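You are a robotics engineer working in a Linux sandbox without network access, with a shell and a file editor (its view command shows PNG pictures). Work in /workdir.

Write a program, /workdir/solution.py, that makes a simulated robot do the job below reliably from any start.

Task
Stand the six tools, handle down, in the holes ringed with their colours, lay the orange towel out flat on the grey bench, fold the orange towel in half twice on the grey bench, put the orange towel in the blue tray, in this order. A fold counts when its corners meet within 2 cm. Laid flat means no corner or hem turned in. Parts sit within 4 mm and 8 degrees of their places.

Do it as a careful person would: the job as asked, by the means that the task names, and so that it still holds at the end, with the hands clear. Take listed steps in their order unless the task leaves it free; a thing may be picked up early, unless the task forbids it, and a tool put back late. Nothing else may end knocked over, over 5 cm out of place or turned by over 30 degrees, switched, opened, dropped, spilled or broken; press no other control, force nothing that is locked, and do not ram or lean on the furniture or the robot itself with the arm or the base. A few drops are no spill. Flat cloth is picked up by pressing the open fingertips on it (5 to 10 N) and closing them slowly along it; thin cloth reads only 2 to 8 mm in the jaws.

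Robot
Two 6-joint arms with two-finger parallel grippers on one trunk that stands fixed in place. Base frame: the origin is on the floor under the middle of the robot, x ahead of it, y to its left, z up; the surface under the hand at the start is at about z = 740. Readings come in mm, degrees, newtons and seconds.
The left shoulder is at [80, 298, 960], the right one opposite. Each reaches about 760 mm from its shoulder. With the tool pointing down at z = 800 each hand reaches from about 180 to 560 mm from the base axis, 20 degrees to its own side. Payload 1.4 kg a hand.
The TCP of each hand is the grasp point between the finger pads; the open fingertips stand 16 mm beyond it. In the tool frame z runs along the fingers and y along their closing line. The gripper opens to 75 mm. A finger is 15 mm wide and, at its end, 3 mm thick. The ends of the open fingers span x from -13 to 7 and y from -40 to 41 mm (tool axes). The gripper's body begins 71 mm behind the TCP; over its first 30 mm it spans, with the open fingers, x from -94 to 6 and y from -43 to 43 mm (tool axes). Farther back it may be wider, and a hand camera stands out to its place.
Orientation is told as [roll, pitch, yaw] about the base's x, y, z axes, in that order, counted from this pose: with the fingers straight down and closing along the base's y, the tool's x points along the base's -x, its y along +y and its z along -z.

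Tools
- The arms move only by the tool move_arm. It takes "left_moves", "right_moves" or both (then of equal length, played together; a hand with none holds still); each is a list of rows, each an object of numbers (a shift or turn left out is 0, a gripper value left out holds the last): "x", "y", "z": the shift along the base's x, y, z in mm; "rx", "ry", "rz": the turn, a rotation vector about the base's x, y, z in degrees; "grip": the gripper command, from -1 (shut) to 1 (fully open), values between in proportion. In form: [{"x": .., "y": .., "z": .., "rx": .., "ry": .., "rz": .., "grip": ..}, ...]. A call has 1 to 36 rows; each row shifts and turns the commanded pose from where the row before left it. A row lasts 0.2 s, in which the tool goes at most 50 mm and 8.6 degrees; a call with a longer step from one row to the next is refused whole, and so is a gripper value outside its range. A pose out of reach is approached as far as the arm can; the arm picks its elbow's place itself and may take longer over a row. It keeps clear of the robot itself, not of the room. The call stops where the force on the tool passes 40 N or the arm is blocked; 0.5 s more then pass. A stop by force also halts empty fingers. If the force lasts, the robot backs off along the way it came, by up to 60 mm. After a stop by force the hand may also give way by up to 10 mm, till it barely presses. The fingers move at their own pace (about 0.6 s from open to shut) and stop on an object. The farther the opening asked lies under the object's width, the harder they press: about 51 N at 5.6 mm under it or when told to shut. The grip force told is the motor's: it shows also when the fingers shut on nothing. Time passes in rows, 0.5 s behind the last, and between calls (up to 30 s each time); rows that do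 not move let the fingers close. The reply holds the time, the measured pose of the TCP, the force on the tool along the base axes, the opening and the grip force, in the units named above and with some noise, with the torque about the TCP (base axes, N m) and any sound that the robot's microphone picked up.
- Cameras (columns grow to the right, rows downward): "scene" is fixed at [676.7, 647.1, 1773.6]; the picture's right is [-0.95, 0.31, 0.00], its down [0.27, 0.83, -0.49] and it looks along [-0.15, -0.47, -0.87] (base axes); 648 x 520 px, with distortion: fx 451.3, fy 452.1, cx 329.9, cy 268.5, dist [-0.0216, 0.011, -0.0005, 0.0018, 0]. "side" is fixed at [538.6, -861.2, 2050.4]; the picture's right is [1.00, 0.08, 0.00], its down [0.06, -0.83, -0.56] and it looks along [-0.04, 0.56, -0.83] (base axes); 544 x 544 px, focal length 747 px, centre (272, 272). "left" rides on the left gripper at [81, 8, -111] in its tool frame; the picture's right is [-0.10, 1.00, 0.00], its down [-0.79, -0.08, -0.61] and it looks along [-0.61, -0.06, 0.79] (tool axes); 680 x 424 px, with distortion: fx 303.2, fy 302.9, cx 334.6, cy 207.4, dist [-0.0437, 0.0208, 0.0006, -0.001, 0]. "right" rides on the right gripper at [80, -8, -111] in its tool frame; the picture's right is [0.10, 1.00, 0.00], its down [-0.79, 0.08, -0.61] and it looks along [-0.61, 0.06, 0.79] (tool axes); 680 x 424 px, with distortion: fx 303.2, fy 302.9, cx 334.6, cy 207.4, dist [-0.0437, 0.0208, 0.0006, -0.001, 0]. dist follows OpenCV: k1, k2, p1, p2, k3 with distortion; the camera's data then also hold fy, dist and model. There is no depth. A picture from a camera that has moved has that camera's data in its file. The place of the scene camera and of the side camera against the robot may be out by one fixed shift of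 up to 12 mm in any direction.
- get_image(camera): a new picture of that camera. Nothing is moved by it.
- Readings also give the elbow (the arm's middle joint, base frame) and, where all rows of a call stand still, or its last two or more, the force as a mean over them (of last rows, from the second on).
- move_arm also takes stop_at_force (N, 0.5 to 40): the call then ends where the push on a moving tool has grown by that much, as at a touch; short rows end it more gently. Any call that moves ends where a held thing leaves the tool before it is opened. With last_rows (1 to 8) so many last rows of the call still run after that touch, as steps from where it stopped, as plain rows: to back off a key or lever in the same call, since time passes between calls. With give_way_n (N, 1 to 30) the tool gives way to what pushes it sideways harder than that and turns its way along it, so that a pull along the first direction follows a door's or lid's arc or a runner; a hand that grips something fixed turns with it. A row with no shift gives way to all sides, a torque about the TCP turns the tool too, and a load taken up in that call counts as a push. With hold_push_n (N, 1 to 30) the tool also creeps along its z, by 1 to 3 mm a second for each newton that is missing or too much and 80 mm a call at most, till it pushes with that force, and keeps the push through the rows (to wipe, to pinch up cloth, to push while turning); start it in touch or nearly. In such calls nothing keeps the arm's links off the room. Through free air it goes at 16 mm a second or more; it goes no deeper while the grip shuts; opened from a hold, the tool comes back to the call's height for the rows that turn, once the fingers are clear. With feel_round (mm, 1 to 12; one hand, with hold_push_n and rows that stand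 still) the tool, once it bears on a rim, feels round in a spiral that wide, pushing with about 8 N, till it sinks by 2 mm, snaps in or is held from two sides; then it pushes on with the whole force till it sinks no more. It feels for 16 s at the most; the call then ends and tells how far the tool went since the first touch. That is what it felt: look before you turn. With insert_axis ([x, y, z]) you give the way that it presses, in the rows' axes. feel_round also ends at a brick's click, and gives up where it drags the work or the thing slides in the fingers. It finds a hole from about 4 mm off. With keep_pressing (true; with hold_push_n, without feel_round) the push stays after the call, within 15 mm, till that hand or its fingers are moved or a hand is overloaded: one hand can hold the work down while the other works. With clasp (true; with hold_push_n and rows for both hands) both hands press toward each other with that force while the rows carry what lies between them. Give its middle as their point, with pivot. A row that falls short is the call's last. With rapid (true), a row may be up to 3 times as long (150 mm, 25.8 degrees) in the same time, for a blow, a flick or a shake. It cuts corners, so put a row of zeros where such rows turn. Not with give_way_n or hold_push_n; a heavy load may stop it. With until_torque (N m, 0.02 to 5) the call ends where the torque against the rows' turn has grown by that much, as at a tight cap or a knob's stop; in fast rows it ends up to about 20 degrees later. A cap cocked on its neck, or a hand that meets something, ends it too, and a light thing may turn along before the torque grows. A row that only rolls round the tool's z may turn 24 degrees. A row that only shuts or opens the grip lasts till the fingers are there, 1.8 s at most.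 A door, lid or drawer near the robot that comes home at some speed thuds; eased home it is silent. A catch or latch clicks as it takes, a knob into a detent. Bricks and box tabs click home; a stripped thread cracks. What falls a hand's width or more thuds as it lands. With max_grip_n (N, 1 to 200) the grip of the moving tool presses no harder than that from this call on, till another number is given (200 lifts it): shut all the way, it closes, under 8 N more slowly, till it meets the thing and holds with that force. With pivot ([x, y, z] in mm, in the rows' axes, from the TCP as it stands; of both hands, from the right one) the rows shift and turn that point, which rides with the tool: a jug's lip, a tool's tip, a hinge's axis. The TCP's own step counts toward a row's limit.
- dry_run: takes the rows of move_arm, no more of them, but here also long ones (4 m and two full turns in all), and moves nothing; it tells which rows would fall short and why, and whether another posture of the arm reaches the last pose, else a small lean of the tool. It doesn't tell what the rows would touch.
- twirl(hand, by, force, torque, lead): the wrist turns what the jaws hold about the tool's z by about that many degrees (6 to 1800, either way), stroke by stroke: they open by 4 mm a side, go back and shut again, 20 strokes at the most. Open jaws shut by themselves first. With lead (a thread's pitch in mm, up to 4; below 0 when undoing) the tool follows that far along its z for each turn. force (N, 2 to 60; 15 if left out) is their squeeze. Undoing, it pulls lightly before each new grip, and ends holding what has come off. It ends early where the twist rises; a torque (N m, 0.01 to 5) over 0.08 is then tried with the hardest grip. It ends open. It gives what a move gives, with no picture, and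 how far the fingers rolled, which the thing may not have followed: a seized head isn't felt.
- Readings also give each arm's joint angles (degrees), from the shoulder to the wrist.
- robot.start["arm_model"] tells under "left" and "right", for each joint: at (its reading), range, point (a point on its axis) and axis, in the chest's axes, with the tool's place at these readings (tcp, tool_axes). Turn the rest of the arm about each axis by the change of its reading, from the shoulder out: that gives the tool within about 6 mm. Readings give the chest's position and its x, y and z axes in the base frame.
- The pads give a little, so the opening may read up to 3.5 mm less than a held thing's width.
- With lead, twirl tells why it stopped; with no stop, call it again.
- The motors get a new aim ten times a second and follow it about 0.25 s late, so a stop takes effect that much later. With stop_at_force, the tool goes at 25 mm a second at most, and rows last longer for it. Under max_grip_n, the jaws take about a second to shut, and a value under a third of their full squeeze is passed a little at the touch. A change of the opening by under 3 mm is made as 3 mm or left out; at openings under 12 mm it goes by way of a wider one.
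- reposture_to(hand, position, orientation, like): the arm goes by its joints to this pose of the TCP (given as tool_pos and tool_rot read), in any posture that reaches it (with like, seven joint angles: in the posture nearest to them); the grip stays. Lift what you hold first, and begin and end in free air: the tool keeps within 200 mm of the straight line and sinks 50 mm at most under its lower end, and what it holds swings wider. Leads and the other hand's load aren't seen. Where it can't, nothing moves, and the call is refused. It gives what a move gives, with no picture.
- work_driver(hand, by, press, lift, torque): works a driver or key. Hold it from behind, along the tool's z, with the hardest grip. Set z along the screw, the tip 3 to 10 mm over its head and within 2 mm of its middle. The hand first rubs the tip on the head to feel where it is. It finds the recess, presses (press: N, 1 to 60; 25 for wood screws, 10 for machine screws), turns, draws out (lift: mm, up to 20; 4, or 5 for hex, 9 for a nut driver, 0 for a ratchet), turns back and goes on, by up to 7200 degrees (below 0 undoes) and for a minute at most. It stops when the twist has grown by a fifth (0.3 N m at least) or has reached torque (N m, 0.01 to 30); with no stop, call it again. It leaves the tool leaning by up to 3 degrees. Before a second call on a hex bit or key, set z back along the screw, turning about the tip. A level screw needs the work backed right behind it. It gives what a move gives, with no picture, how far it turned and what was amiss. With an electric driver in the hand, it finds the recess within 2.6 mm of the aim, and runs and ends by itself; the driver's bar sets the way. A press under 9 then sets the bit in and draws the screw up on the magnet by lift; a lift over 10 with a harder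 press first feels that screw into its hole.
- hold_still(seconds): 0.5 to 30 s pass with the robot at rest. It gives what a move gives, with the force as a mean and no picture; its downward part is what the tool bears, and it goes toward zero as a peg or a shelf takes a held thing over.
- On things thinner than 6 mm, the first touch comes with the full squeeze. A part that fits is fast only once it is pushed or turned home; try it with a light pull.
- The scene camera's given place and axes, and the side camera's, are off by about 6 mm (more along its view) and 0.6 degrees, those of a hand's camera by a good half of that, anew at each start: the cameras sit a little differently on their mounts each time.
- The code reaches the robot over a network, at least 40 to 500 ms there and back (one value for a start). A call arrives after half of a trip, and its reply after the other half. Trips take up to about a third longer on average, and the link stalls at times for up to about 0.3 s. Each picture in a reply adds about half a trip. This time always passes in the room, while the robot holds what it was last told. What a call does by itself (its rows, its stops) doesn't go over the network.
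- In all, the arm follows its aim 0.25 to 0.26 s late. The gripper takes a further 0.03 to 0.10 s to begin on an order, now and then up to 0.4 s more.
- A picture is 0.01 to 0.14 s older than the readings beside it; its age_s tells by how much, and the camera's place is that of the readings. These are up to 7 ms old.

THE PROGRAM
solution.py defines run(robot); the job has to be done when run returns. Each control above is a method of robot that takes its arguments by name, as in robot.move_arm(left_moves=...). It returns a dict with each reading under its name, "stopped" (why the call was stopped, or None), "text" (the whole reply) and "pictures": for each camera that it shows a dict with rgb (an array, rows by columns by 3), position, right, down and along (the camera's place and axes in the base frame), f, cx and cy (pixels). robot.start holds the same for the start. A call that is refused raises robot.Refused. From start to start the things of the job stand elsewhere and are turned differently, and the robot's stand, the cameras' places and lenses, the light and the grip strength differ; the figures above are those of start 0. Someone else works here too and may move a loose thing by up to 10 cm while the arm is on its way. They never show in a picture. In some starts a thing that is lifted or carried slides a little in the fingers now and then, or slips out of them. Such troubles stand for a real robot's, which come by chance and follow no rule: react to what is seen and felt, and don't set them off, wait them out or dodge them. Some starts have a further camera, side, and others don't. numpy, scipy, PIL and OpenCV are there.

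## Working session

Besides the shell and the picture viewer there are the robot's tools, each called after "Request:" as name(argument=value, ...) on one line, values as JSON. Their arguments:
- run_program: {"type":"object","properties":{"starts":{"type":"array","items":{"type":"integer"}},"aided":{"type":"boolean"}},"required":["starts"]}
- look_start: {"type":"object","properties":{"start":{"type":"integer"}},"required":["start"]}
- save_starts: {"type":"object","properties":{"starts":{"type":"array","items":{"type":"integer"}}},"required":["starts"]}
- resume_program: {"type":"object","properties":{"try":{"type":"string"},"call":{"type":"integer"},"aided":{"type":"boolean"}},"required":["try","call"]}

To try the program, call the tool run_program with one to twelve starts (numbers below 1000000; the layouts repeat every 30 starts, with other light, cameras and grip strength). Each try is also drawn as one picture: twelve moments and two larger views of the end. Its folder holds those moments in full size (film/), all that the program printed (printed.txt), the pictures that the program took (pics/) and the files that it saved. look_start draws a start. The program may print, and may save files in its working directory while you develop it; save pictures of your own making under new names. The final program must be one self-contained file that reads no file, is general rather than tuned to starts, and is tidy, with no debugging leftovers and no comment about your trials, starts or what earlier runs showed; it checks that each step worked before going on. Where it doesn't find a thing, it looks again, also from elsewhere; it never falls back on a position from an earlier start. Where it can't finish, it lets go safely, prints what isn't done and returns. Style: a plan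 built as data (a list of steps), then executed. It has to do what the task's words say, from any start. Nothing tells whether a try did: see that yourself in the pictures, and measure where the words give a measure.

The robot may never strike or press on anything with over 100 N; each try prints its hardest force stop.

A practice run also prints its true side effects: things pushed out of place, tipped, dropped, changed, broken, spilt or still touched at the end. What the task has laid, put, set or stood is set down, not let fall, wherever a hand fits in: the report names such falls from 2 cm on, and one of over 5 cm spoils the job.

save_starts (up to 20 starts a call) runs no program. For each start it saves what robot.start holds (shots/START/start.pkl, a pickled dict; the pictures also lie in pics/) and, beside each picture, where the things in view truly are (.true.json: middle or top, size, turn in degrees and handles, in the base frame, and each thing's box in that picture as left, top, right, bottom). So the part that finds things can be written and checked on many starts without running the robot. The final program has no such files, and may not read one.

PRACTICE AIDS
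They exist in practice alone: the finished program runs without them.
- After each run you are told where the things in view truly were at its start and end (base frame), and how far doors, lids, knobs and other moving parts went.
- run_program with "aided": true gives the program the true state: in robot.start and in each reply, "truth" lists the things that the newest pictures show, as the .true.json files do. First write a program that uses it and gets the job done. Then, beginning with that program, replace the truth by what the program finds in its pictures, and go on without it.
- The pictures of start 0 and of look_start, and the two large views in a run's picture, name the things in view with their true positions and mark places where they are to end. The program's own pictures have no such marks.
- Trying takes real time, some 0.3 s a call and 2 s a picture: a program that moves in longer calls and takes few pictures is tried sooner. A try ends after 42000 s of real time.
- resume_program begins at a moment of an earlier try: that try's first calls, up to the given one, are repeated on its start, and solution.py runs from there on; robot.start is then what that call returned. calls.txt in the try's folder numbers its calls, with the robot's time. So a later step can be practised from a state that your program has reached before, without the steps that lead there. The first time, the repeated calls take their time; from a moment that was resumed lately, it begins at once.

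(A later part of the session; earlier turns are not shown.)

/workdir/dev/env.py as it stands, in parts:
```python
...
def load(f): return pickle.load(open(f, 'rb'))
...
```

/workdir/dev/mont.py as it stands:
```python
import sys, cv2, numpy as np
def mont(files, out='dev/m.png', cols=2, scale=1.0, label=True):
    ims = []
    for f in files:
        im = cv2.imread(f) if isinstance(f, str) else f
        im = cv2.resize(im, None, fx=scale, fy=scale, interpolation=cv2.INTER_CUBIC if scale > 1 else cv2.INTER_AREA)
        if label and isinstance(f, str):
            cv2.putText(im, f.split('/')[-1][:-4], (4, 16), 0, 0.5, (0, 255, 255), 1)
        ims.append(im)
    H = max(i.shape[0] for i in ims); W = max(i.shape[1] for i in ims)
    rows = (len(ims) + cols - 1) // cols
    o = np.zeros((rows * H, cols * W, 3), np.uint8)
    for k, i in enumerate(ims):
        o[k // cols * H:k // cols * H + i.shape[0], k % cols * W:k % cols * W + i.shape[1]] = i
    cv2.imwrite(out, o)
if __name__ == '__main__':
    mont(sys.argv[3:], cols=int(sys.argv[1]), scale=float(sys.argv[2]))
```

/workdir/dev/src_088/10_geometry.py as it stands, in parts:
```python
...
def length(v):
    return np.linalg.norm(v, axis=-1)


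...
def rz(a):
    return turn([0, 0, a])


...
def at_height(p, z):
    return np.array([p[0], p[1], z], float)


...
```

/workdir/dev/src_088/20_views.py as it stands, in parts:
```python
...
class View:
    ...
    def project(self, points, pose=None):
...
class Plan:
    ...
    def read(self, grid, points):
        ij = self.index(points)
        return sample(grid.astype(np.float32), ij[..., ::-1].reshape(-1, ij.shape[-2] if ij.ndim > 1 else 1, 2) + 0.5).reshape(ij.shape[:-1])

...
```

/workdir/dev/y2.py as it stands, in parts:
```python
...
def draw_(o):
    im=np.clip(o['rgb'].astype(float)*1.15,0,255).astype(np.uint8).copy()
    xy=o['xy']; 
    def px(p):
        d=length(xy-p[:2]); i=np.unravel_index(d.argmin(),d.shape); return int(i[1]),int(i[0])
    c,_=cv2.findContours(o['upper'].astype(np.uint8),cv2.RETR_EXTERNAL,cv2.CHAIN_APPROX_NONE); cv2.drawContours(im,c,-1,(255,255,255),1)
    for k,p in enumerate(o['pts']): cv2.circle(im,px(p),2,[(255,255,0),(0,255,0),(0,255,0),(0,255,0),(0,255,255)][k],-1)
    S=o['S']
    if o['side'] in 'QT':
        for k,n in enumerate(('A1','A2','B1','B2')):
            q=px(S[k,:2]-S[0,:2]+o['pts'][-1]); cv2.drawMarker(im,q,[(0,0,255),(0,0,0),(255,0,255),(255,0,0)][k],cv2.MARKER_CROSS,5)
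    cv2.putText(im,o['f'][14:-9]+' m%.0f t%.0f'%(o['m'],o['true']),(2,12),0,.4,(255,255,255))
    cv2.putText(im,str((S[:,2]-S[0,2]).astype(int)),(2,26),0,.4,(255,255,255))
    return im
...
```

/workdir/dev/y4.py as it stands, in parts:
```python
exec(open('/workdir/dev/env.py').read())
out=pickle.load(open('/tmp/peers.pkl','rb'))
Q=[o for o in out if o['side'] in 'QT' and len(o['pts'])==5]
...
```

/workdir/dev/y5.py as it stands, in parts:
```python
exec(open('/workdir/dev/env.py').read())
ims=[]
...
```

View /workdir/dev/m.png

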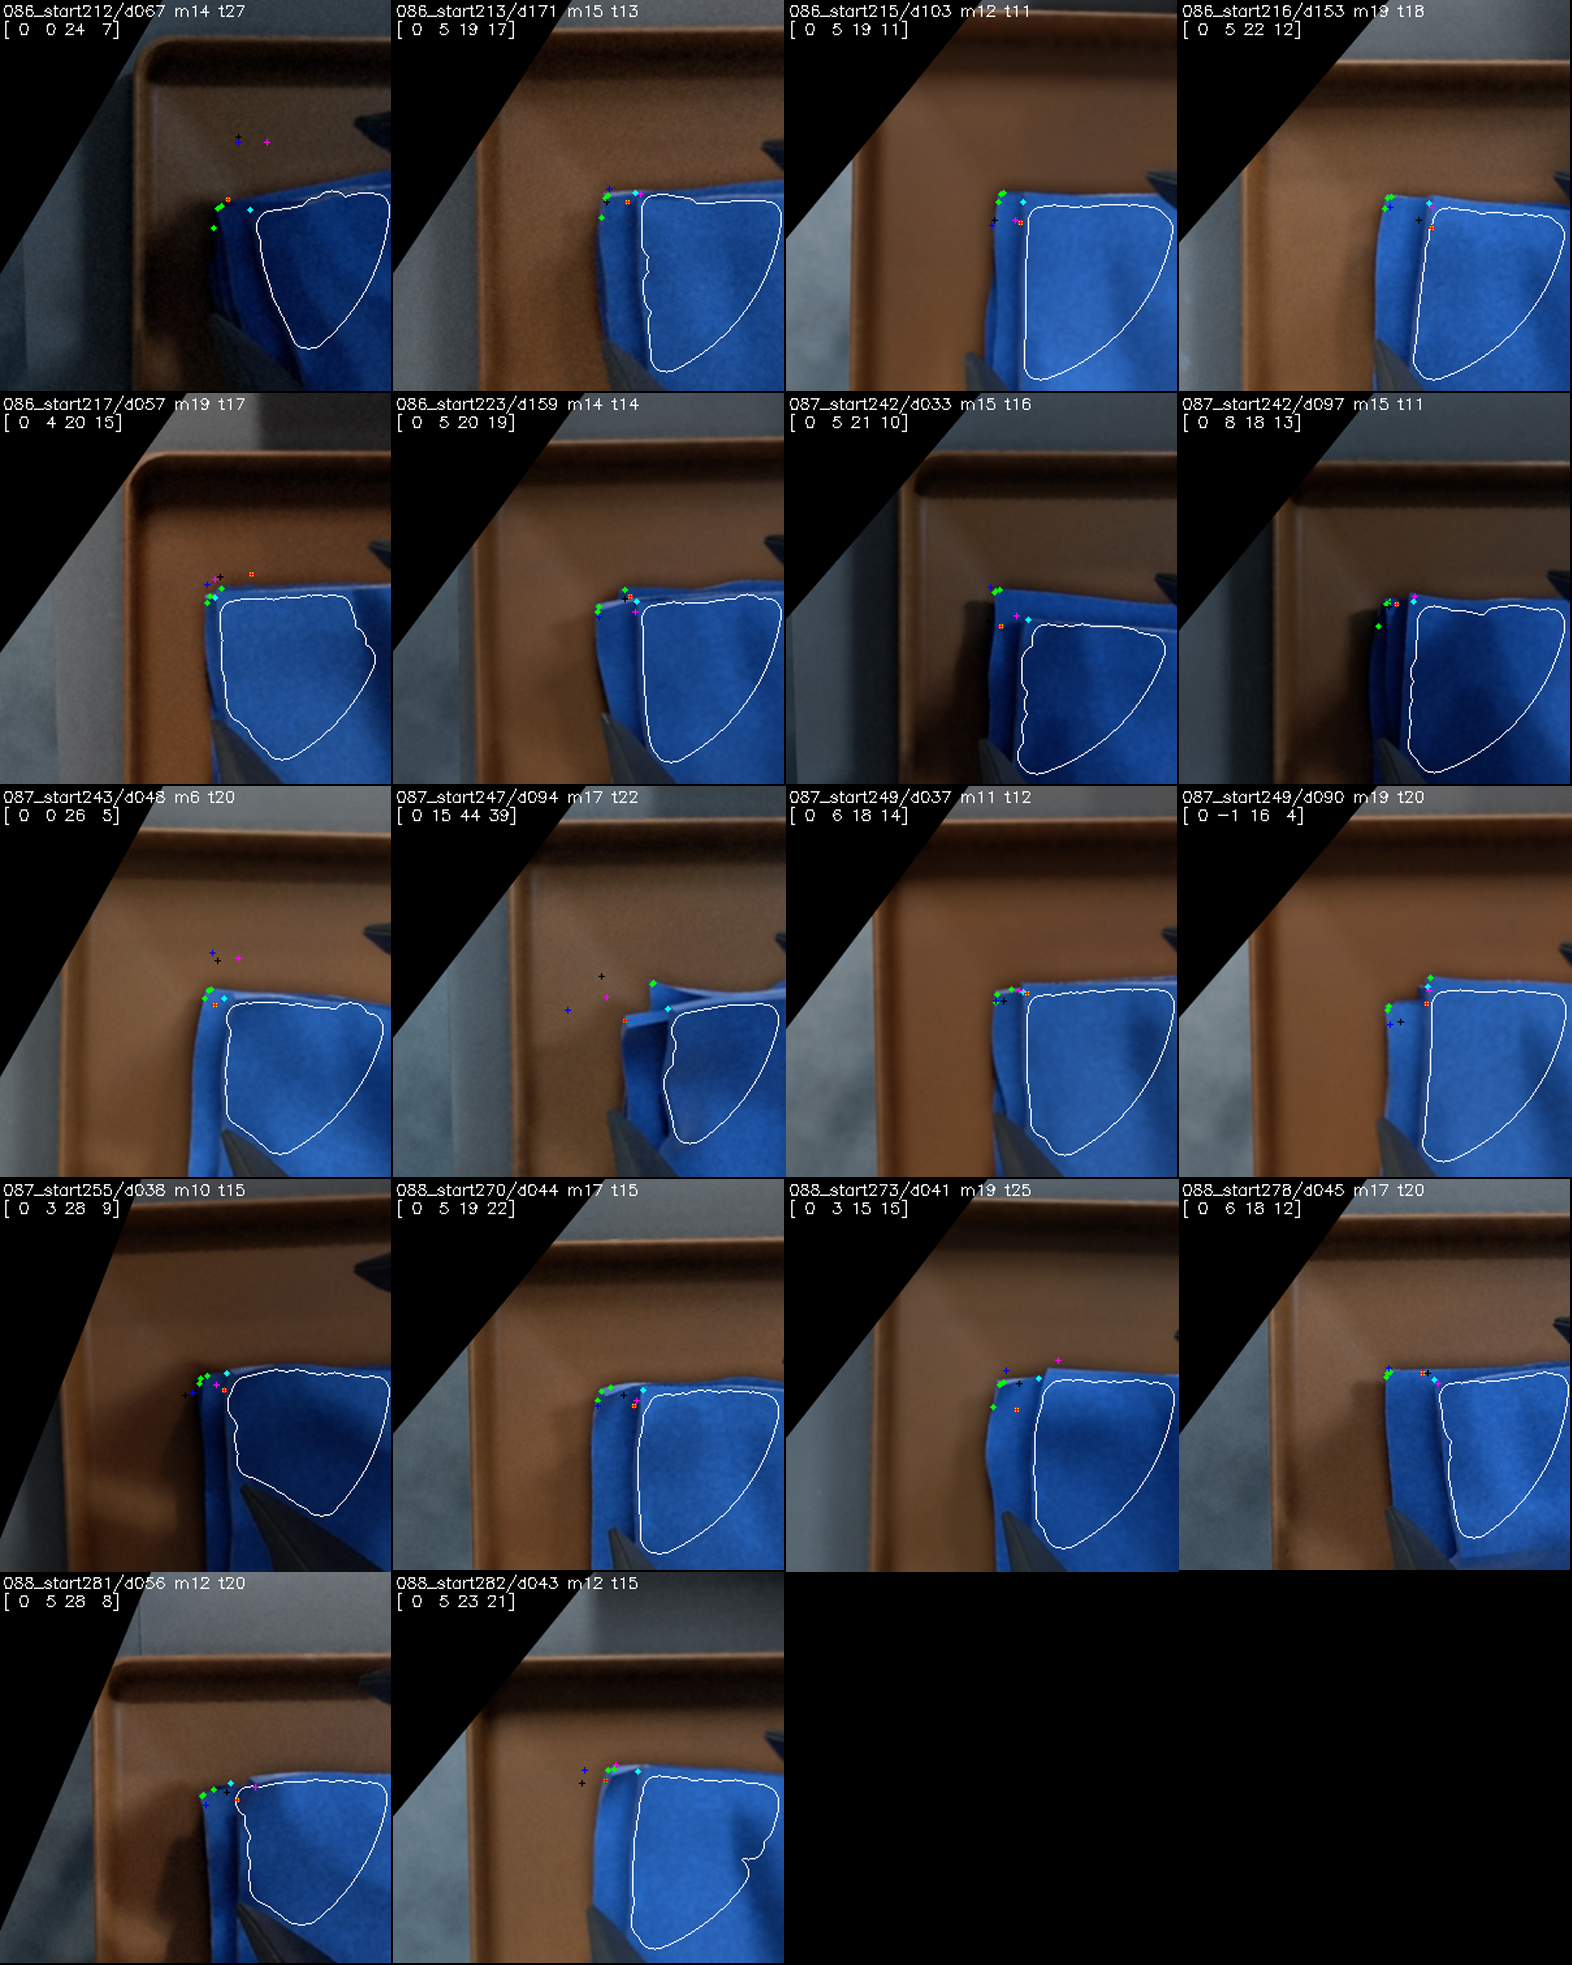

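```bash
cd /workdir/dev; cat > y6.py <<'E'
exec(open('/workdir/dev/env.py').read())
out=sorted(pickle.load(open('/tmp/peers.pkl','rb')),key=lambda o:o['f'])
ims=[]
for k,o in enumerate(out):
    if o['side']=='T':
        q=next(x for x in out[k::-1] if x['side']=='Q'); a=next(x for x in out[k::-1] if x['side']=='A')
        def rel(o):
            S=o['S']; R=rz(o['outward']+45)[:2,:2]; return ((S[[1,3,2],:2]-S[0,:2])@R).round().astype(int).tolist()
        print(o['f'][14:-9],'A',a['off'][:2].round(),'m%.0f'%a['m'],'| Q m%.0f t%.0f'%(cdist(q['pts'],q['pts']).max()-1.5,q['true']),rel(q),'| T m%.0f t%.0f'%(cdist(o['pts'],o['pts']).max()-1.5,o['true']),rel(o),'d %.1f'%length(o['pts'][-1]-o['pts'][2]))
        if cdist(o['pts'],o['pts']).max()-1.5<19.5:
            (above,beside),corner,outward,floor,top,_,S=load(o['f'])
            uv=beside.project(at_height(o['pts'][2],floor+10)[None])[0].astype(int)
            im=beside.rgb[max(uv[1]-60,0):uv[1]+60,uv[0]-80:uv[0]+80,::-1].copy()
            im=cv2.resize(np.clip(im*(200/np.percentile(im,98)),0,255).astype(np.uint8),None,fx=2.4,fy=2.4,interpolation=cv2.INTER_CUBIC)
            cv2.putText(im,o['f'][14:-9]+' m%.0f t%.0f'%(cdist(o['pts'],o['pts']).max()-1.5,o['true']),(2,12),0,.45,(255,255,255)); ims.append(im)
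mont(ims,'/workdir/dev/m.png',4,1)
E
python3 y6.py
```

```text
086_start210/d059 A [2. 7.] m3 | Q m18 t18 [[7, -3], [13, 3], [-4, -4]] | T m23 t17 [[1, -7], [11, -7], [-6, -8]] d 12.1
086_start210/d182 A [-26.   3.] m27 | Q m27 t39 [[4, 19], [-6, 9], [-26, -7]] | T m44 t48 [[11, 13], [7, 7], [-29, -12]] d 5.8
086_start212/d067 A [  9. -10.] m14 | Q m17 t21 [[-5, -13], [-5, -3], [-20, -6]] | T m14 t27 [[-8, -23], [-7, -21], [-18, -19]] d 5.1
086_start213/d171 A [-2.  9.] m6 | Q m16 t19 [[8, 3], [5, -2], [-11, -1]] | T m15 t13 [[8, -1], [6, -6], [-5, -2]] d 9.0
086_start215/d103 A [-4. 13.] m15 | Q m15 t14 [[13, 4], [12, 8], [3, 4]] | T m12 t11 [[10, -1], [11, 1], [2, -1]] d 13.7
086_start216/d153 A [3. 6.] m2 | Q m24 t23 [[7, -2], [21, 0], [-2, 0]] | T m19 t18 [[5, -3], [16, -8], [0, -8]] d 20.5
086_start217/d057 A [ 0. 11.] m4 | Q m11 t13 [[11, 0], [12, 7], [8, 3]] | T m19 t17 [[12, 0], [17, 3], [14, 1]] d 18.5
086_start220/d155 A [-6. 14.] m15 | Q m24 t21 [[15, 6], [18, 10], [1, 11]] | T m49 t26 [[16, -15], [22, -14], [3, -16]] d 50.0
086_start223/d159 A [2. 4.] m2 | Q m20 t20 [[4, -3], [11, 13], [-8, 6]] | T m14 t14 [[2, 1], [12, 7], [-2, 6]] d 12.7
086_start228/d154 A [-13.  12.] m26 | Q m21 t20 [[9, 5], [16, 4], [-2, 14]] | T m27 t23 [[15, 2], [23, 4], [6, 5]] d 27.9
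087_start242/d033 A [ 1. 14.] m4 | Q m17 t19 [[6, -1], [6, -6], [-7, 8]] | T m15 t16 [[5, -2], [4, -15], [-6, -4]] d 14.0
087_start242/d097 A [-15.   9.] m24 | Q m17 t17 [[6, 4], [0, 1], [-9, -3]] | T m15 t11 [[3, 1], [2, -1], [-7, -3]] d 3.9
087_start243/d048 A [8. 3.] m6 | Q m14 t19 [[6, -7], [6, -9], [-8, 4]] | T m6 t20 [[0, -17], [3, -20], [-8, -19]] d 5.8
087_start247/d094 A [-6. 10.] m12 | Q m24 t24 [[10, 6], [18, 16], [1, 6]] | T m17 t22 [[9, -17], [22, -5], [7, -9]] d 17.7Traceback (most recent call last):
  File "/workdir/dev/y6.py", line 12, in <module>
    uv=beside.project(at_height(o['pts'][2],floor+10)[None])[0].astype(int)
       ^^^^^^^^^^^^^^
AttributeError: 'NoneType' object has no attribute 'project'
```

View /workdir/dev/m.png

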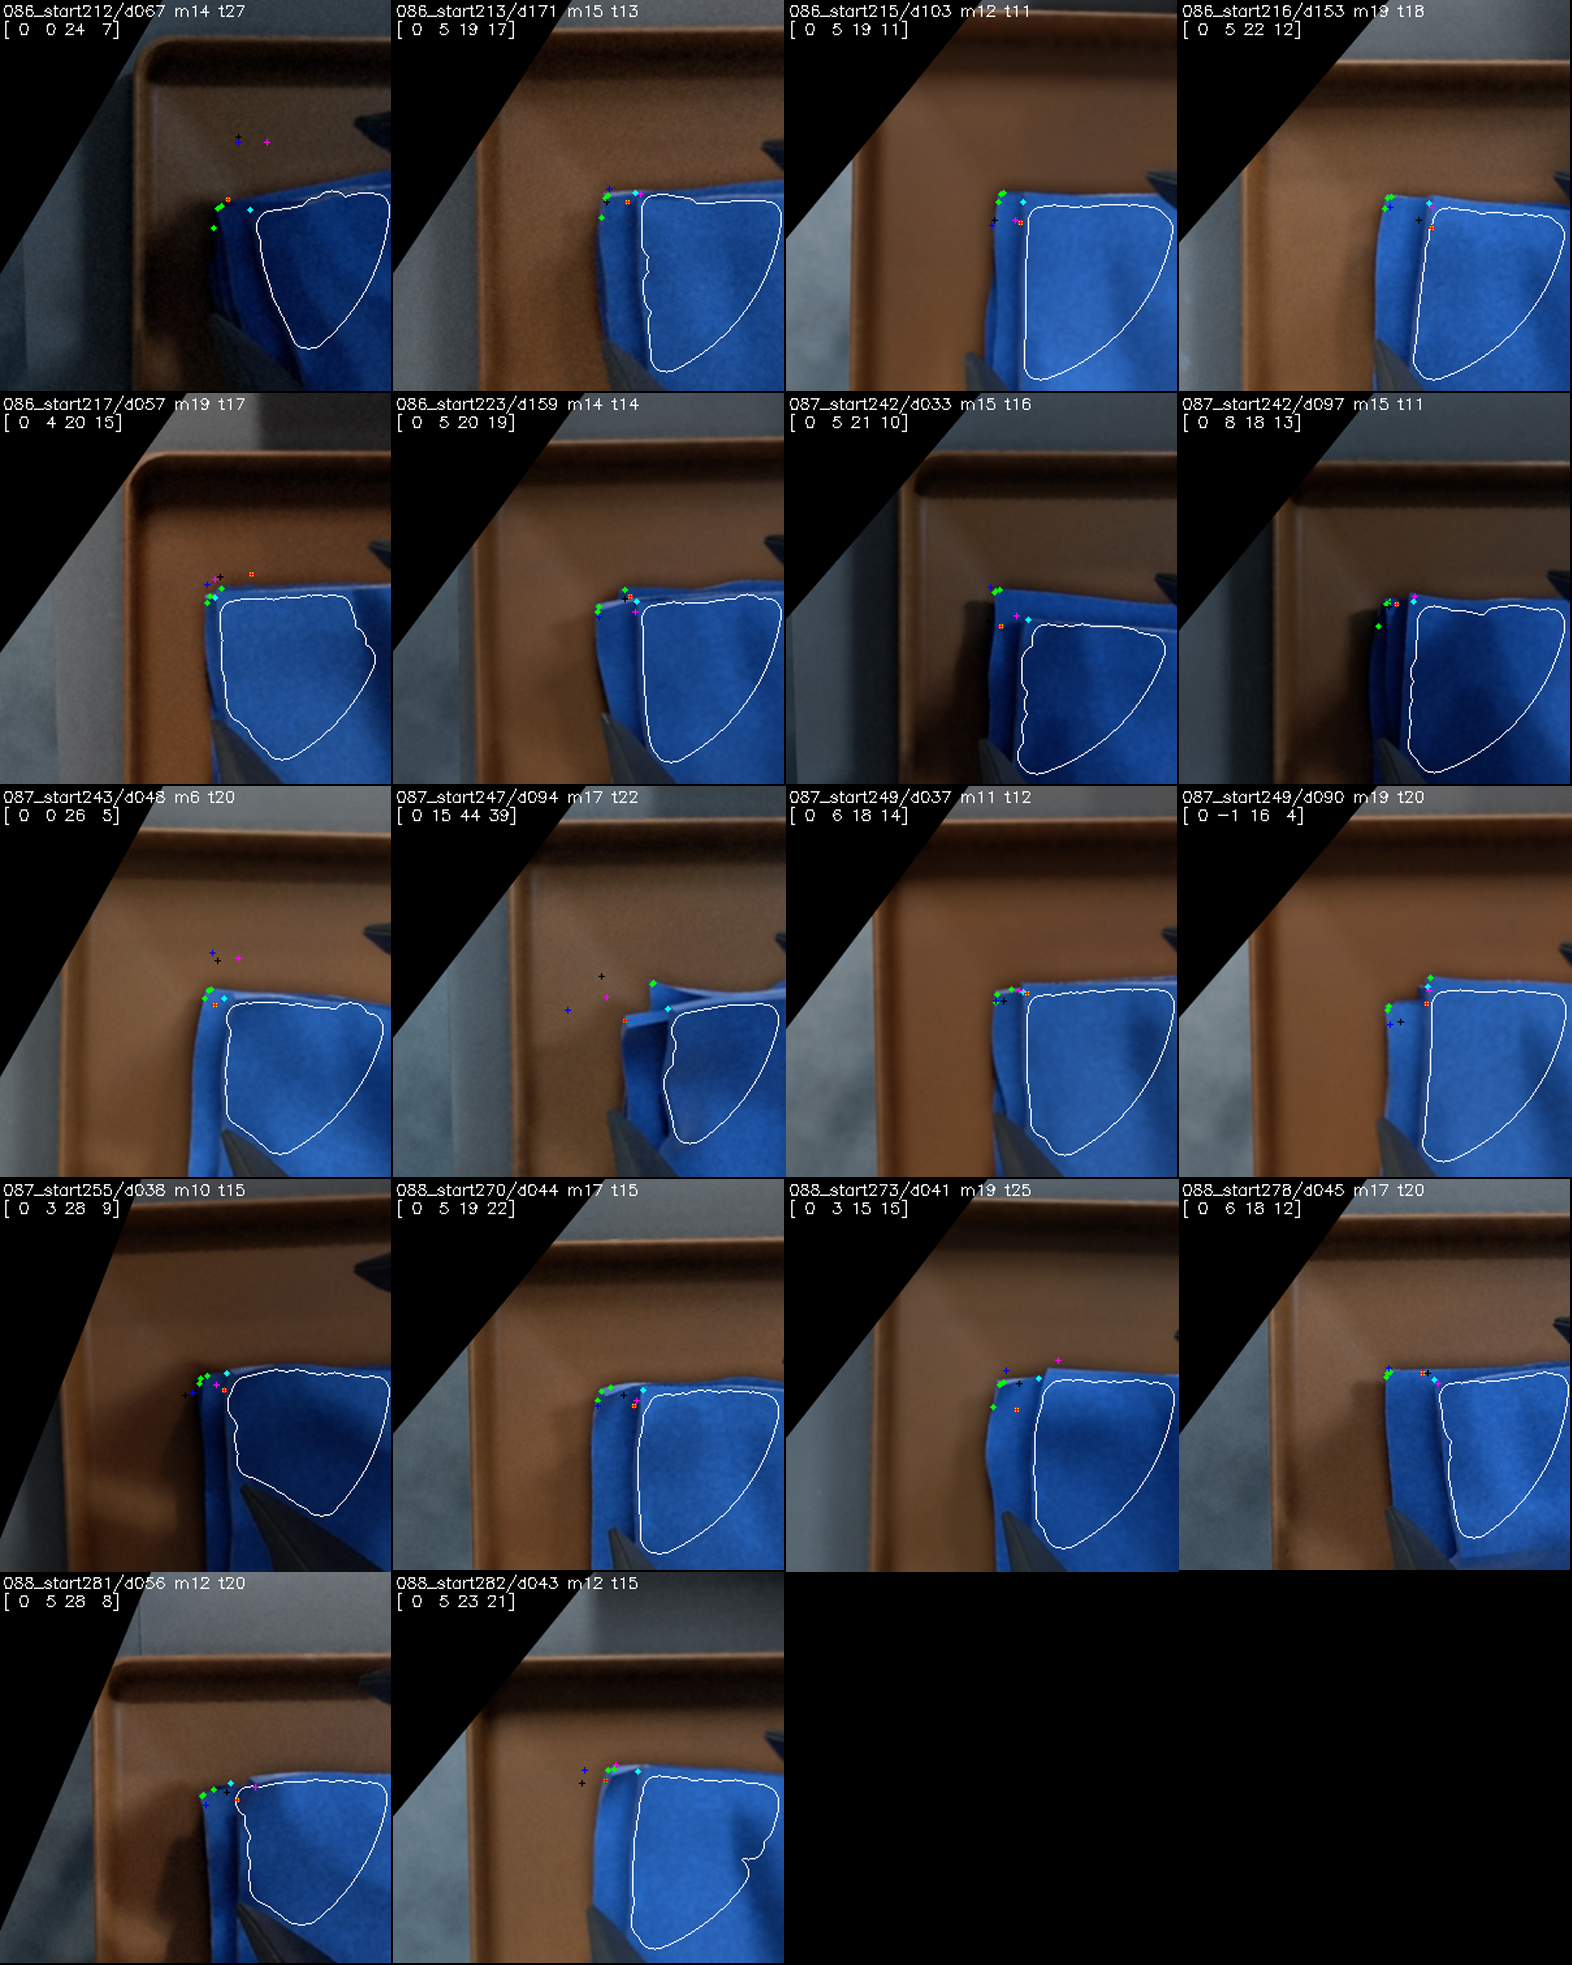

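```bash
cd /workdir/dev; sed -i 's/if cdist(o\[.pts.\],o\[.pts.\]).max()-1.5<19.5:/if cdist(o["pts"],o["pts"]).max()-1.5<19.5 and len(o["pts"])==5:/' y6.py; python3 y6.py | tail -14; python3 - <<'E'
exec(open('/workdir/dev/env.py').read())
out=sorted(pickle.load(open('/tmp/peers.pkl','rb')),key=lambda o:o['f'])
for run in ('086','087','088'):
  for side in 'AB':
    X=np.array([o['off'][:2] for o in out if o['side']==side and o['f'][14:17]==run and o['true']<35])
    print(run,side,len(X),X.mean(0),X.std(0),np.sort(X[:,0]).round().astype(int).tolist())
print([o['f'] for o in out if o['side'] in 'QT' and len(o['pts'])==4])
E
grep -h "FIRST_FOLD =" src_086/76_fold.py src_087/76_fold.py src/76_fold.py; grep -B3 -A3 "peer right" ../runs/087_start247/log.txt | grep "peer" | tail -4; grep "in tray" ../runs/087_start247/log.txt | cut -c1-200
```

```text
087_start247/d094 A [-6. 10.] m12 | Q m24 t24 [[10, 6], [18, 16], [1, 6]] | T m17 t22 [[9, -17], [22, -5], [7, -9]] d 17.7
087_start249/d037 A [-2. 13.] m2 | Q m15 t14 [[14, 1], [14, 3], [0, 1]] | T m11 t12 [[9, 3], [12, 2], [3, -1]] d 11.1
087_start249/d090 A [-7.  3.] m12 | Q m21 t20 [[5, 10], [10, 11], [-7, 1]] | T m19 t20 [[10, 7], [14, 8], [-1, -5]] d 14.5
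087_start255/d038 A [ 0. 13.] m4 | Q m13 t12 [[12, 1], [7, -1], [0, -1]] | T m10 t15 [[15, 1], [12, 0], [3, -2]] d 9.9
088_start270/d044 A [2. 3.] m3 | Q m18 t11 [[4, -1], [10, 6], [-2, 6]] | T m17 t15 [[4, -4], [14, 0], [-1, -2]] d 13.9
088_start271/d044 A [-10.   6.] m11 | Q m27 t25 [[6, 5], [10, 5], [-11, -9]] | T m23 t22 [[1, 1], [12, 3], [-8, -7]] d 11.1
088_start272/d042 A [-1.  4.] m3 | Q m17 t20 [[3, 1], [18, 0], [14, 15]] | T m33 t24 [[3, 2], [13, 3], [16, 18]] d 14.0
088_start273/d041 A [8. 1.] m4 | Q m25 t20 [[4, -6], [10, -11], [-10, -14]] | T m19 t25 [[-1, -10], [3, -15], [-17, -18]] d 11.9
088_start276/d041 A [-1.  7.] m3 | Q m26 t26 [[9, 2], [2, -2], [-12, -13]] | T m26 t24 [[12, 2], [5, -9], [-6, -14]] d 13.5
088_start277/d045 A [4. 1.] m7 | Q m19 t19 [[5, -3], [3, -3], [-13, -5]] | T m30 t30 [[3, -4], [-2, -2], [-27, -13]] d 7.3
088_start278/d045 A [2. 4.] m3 | Q m16 t17 [[5, -1], [15, -5], [-2, -2]] | T m17 t20 [[-2, 0], [13, -3], [-6, 4]] d 13.1
088_start281/d056 A [-1.  7.] m6 | Q m16 t19 [[7, -3], [12, -4], [-6, 3]] | T m12 t20 [[4, -3], [12, 2], [-7, -5]] d 13.4
088_start282/d043 A [-4.  7.] m11 | Q m15 t14 [[7, 5], [7, 4], [-7, 0]] | T m12 t15 [[9, 1], [8, -4], [-4, -6]] d 4.3
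088_start283/d044 A [-2.  3.] m6 | Q m11 t24 [[5, 2], [15, -7], [24, 0]] | T m21 t24 [[3, -6], [8, -14], [24, -3]] d 23.0
086 A 33 [-4.   7.8] [9.1 7.4] [-26, -20, -19, -16, -16, -16, -13, -10, -10, -8, -6, -4, -4, -4, -3, -2, -2, -2, -2, -1, -1, 0, 0, 0, 1, 1, 2, 2, 3, 9, 9, 10, 15]
086 B 32 [ 3.7 17.9] [7.8 3.7] [-11, -6, -6, -5, -5, -4, -4, -2, -2, -2, -2, -1, 0, 1, 3, 3, 4, 4, 5, 6, 7, 7, 7, 8, 10, 10, 11, 11, 14, 14, 20, 23]
087 A 41 [-3.   8.5] [5.4 3.9] [-15, -13, -13, -12, -10, -10, -9, -8, -7, -7, -7, -6, -6, -5, -4, -4, -4, -4, -3, -2, -2, -2, -2, 0, 0, 0, 0, 0, 0, 0, 1, 1, 1, 1, 2, 2, 3, 5, 5, 5, 8]
087 B 40 [ 0.9 17. ] [8.1 4.2] [-17, -17, -15, -11, -11, -9, -8, -6, -6, -3, -2, -2, -1, -1, -1, -1, -1, 0, 0, 0, 1, 4, 4, 4, 4, 5, 5, 6, 6, 7, 7, 7, 8, 8, 9, 10, 10, 13, 14, 17]
088 A 24 [-1.9  5.8] [6.1 3.1] [-20, -18, -10, -4, -4, -2, -2, -1, -1, -1, -1, -1, -1, 0, 0, 0, 0, 0, 1, 2, 2, 4, 4, 8]
088 B 23 [ 4.3 15.7] [6.4 4.3] [-7, -5, -4, -4, -3, -2, 1, 1, 2, 3, 3, 5, 7, 7, 7, 8, 8, 8, 11, 11, 12, 13, 18]
['/workdir/runs/087_start247/d094_peer.pkl', '/workdir/runs/088_start282/d043_peer.pkl']
FIRST_FOLD = Fold(FLAT, 8.0, 54.0, 42.0, 4.0, 0.0, 250.0, 168.0, 0.0, 25.0, {'left': (-38, 16, 0), 'right': (-47, 11, 0)}, ((12, 6), (52, 8), (58, 80)))
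FIRST_FOLD = Fold(FLAT, 8.0, 54.0, 42.0, 4.0, 0.0, 250.0, 168.0, 0.0, 25.0, {'left': (-38, 16, 0), 'right': (-47, 11, 0)}, ((12, 6), (52, 8), (58, 80)))
FIRST_FOLD = Fold(FLAT, 8.0, 54.0, 42.0, 4.0, 0.0, 250.0, 168.0, 0.0, 25.0, {'left': (-38, 16, 0), 'right': (-47, 11, 0)}, ((12, 3), (56, -2), (62, 80)))
1214.7 #627    peer right [ 470.6 -164.1  765. ] [-0. -0. -1.] 486.58 0.0 126.58 28.76 77.3
1221.2 #629    peer right [ 463.4 -151.2  752.5] [ 0.1  0.8 -0.5] 441.58 0.0 81.58 46.46 59.69
1274.3 #655    peer right [ 312.2 -460.6  769. ] [-0. -0. -1.] 46.55 0.0 46.55 39.1 32.02
1280.1 #657    peer right [ 313.1 -436.4  756.5] [ 0.9  0.  -0.5] 1.55 376.51 -64.31 30.12 -5.22
1274.3 #655   in tray 31404.0 [164.5 211.5] 0.9 -29.84 [16.5 -1.4  0. ] 0.89 [ 399.2 -374.4  740. ] 0.66 | [[312,-437,762],[325,-450,786],[320,-435,791],[329,-428,747]] 0.26
```

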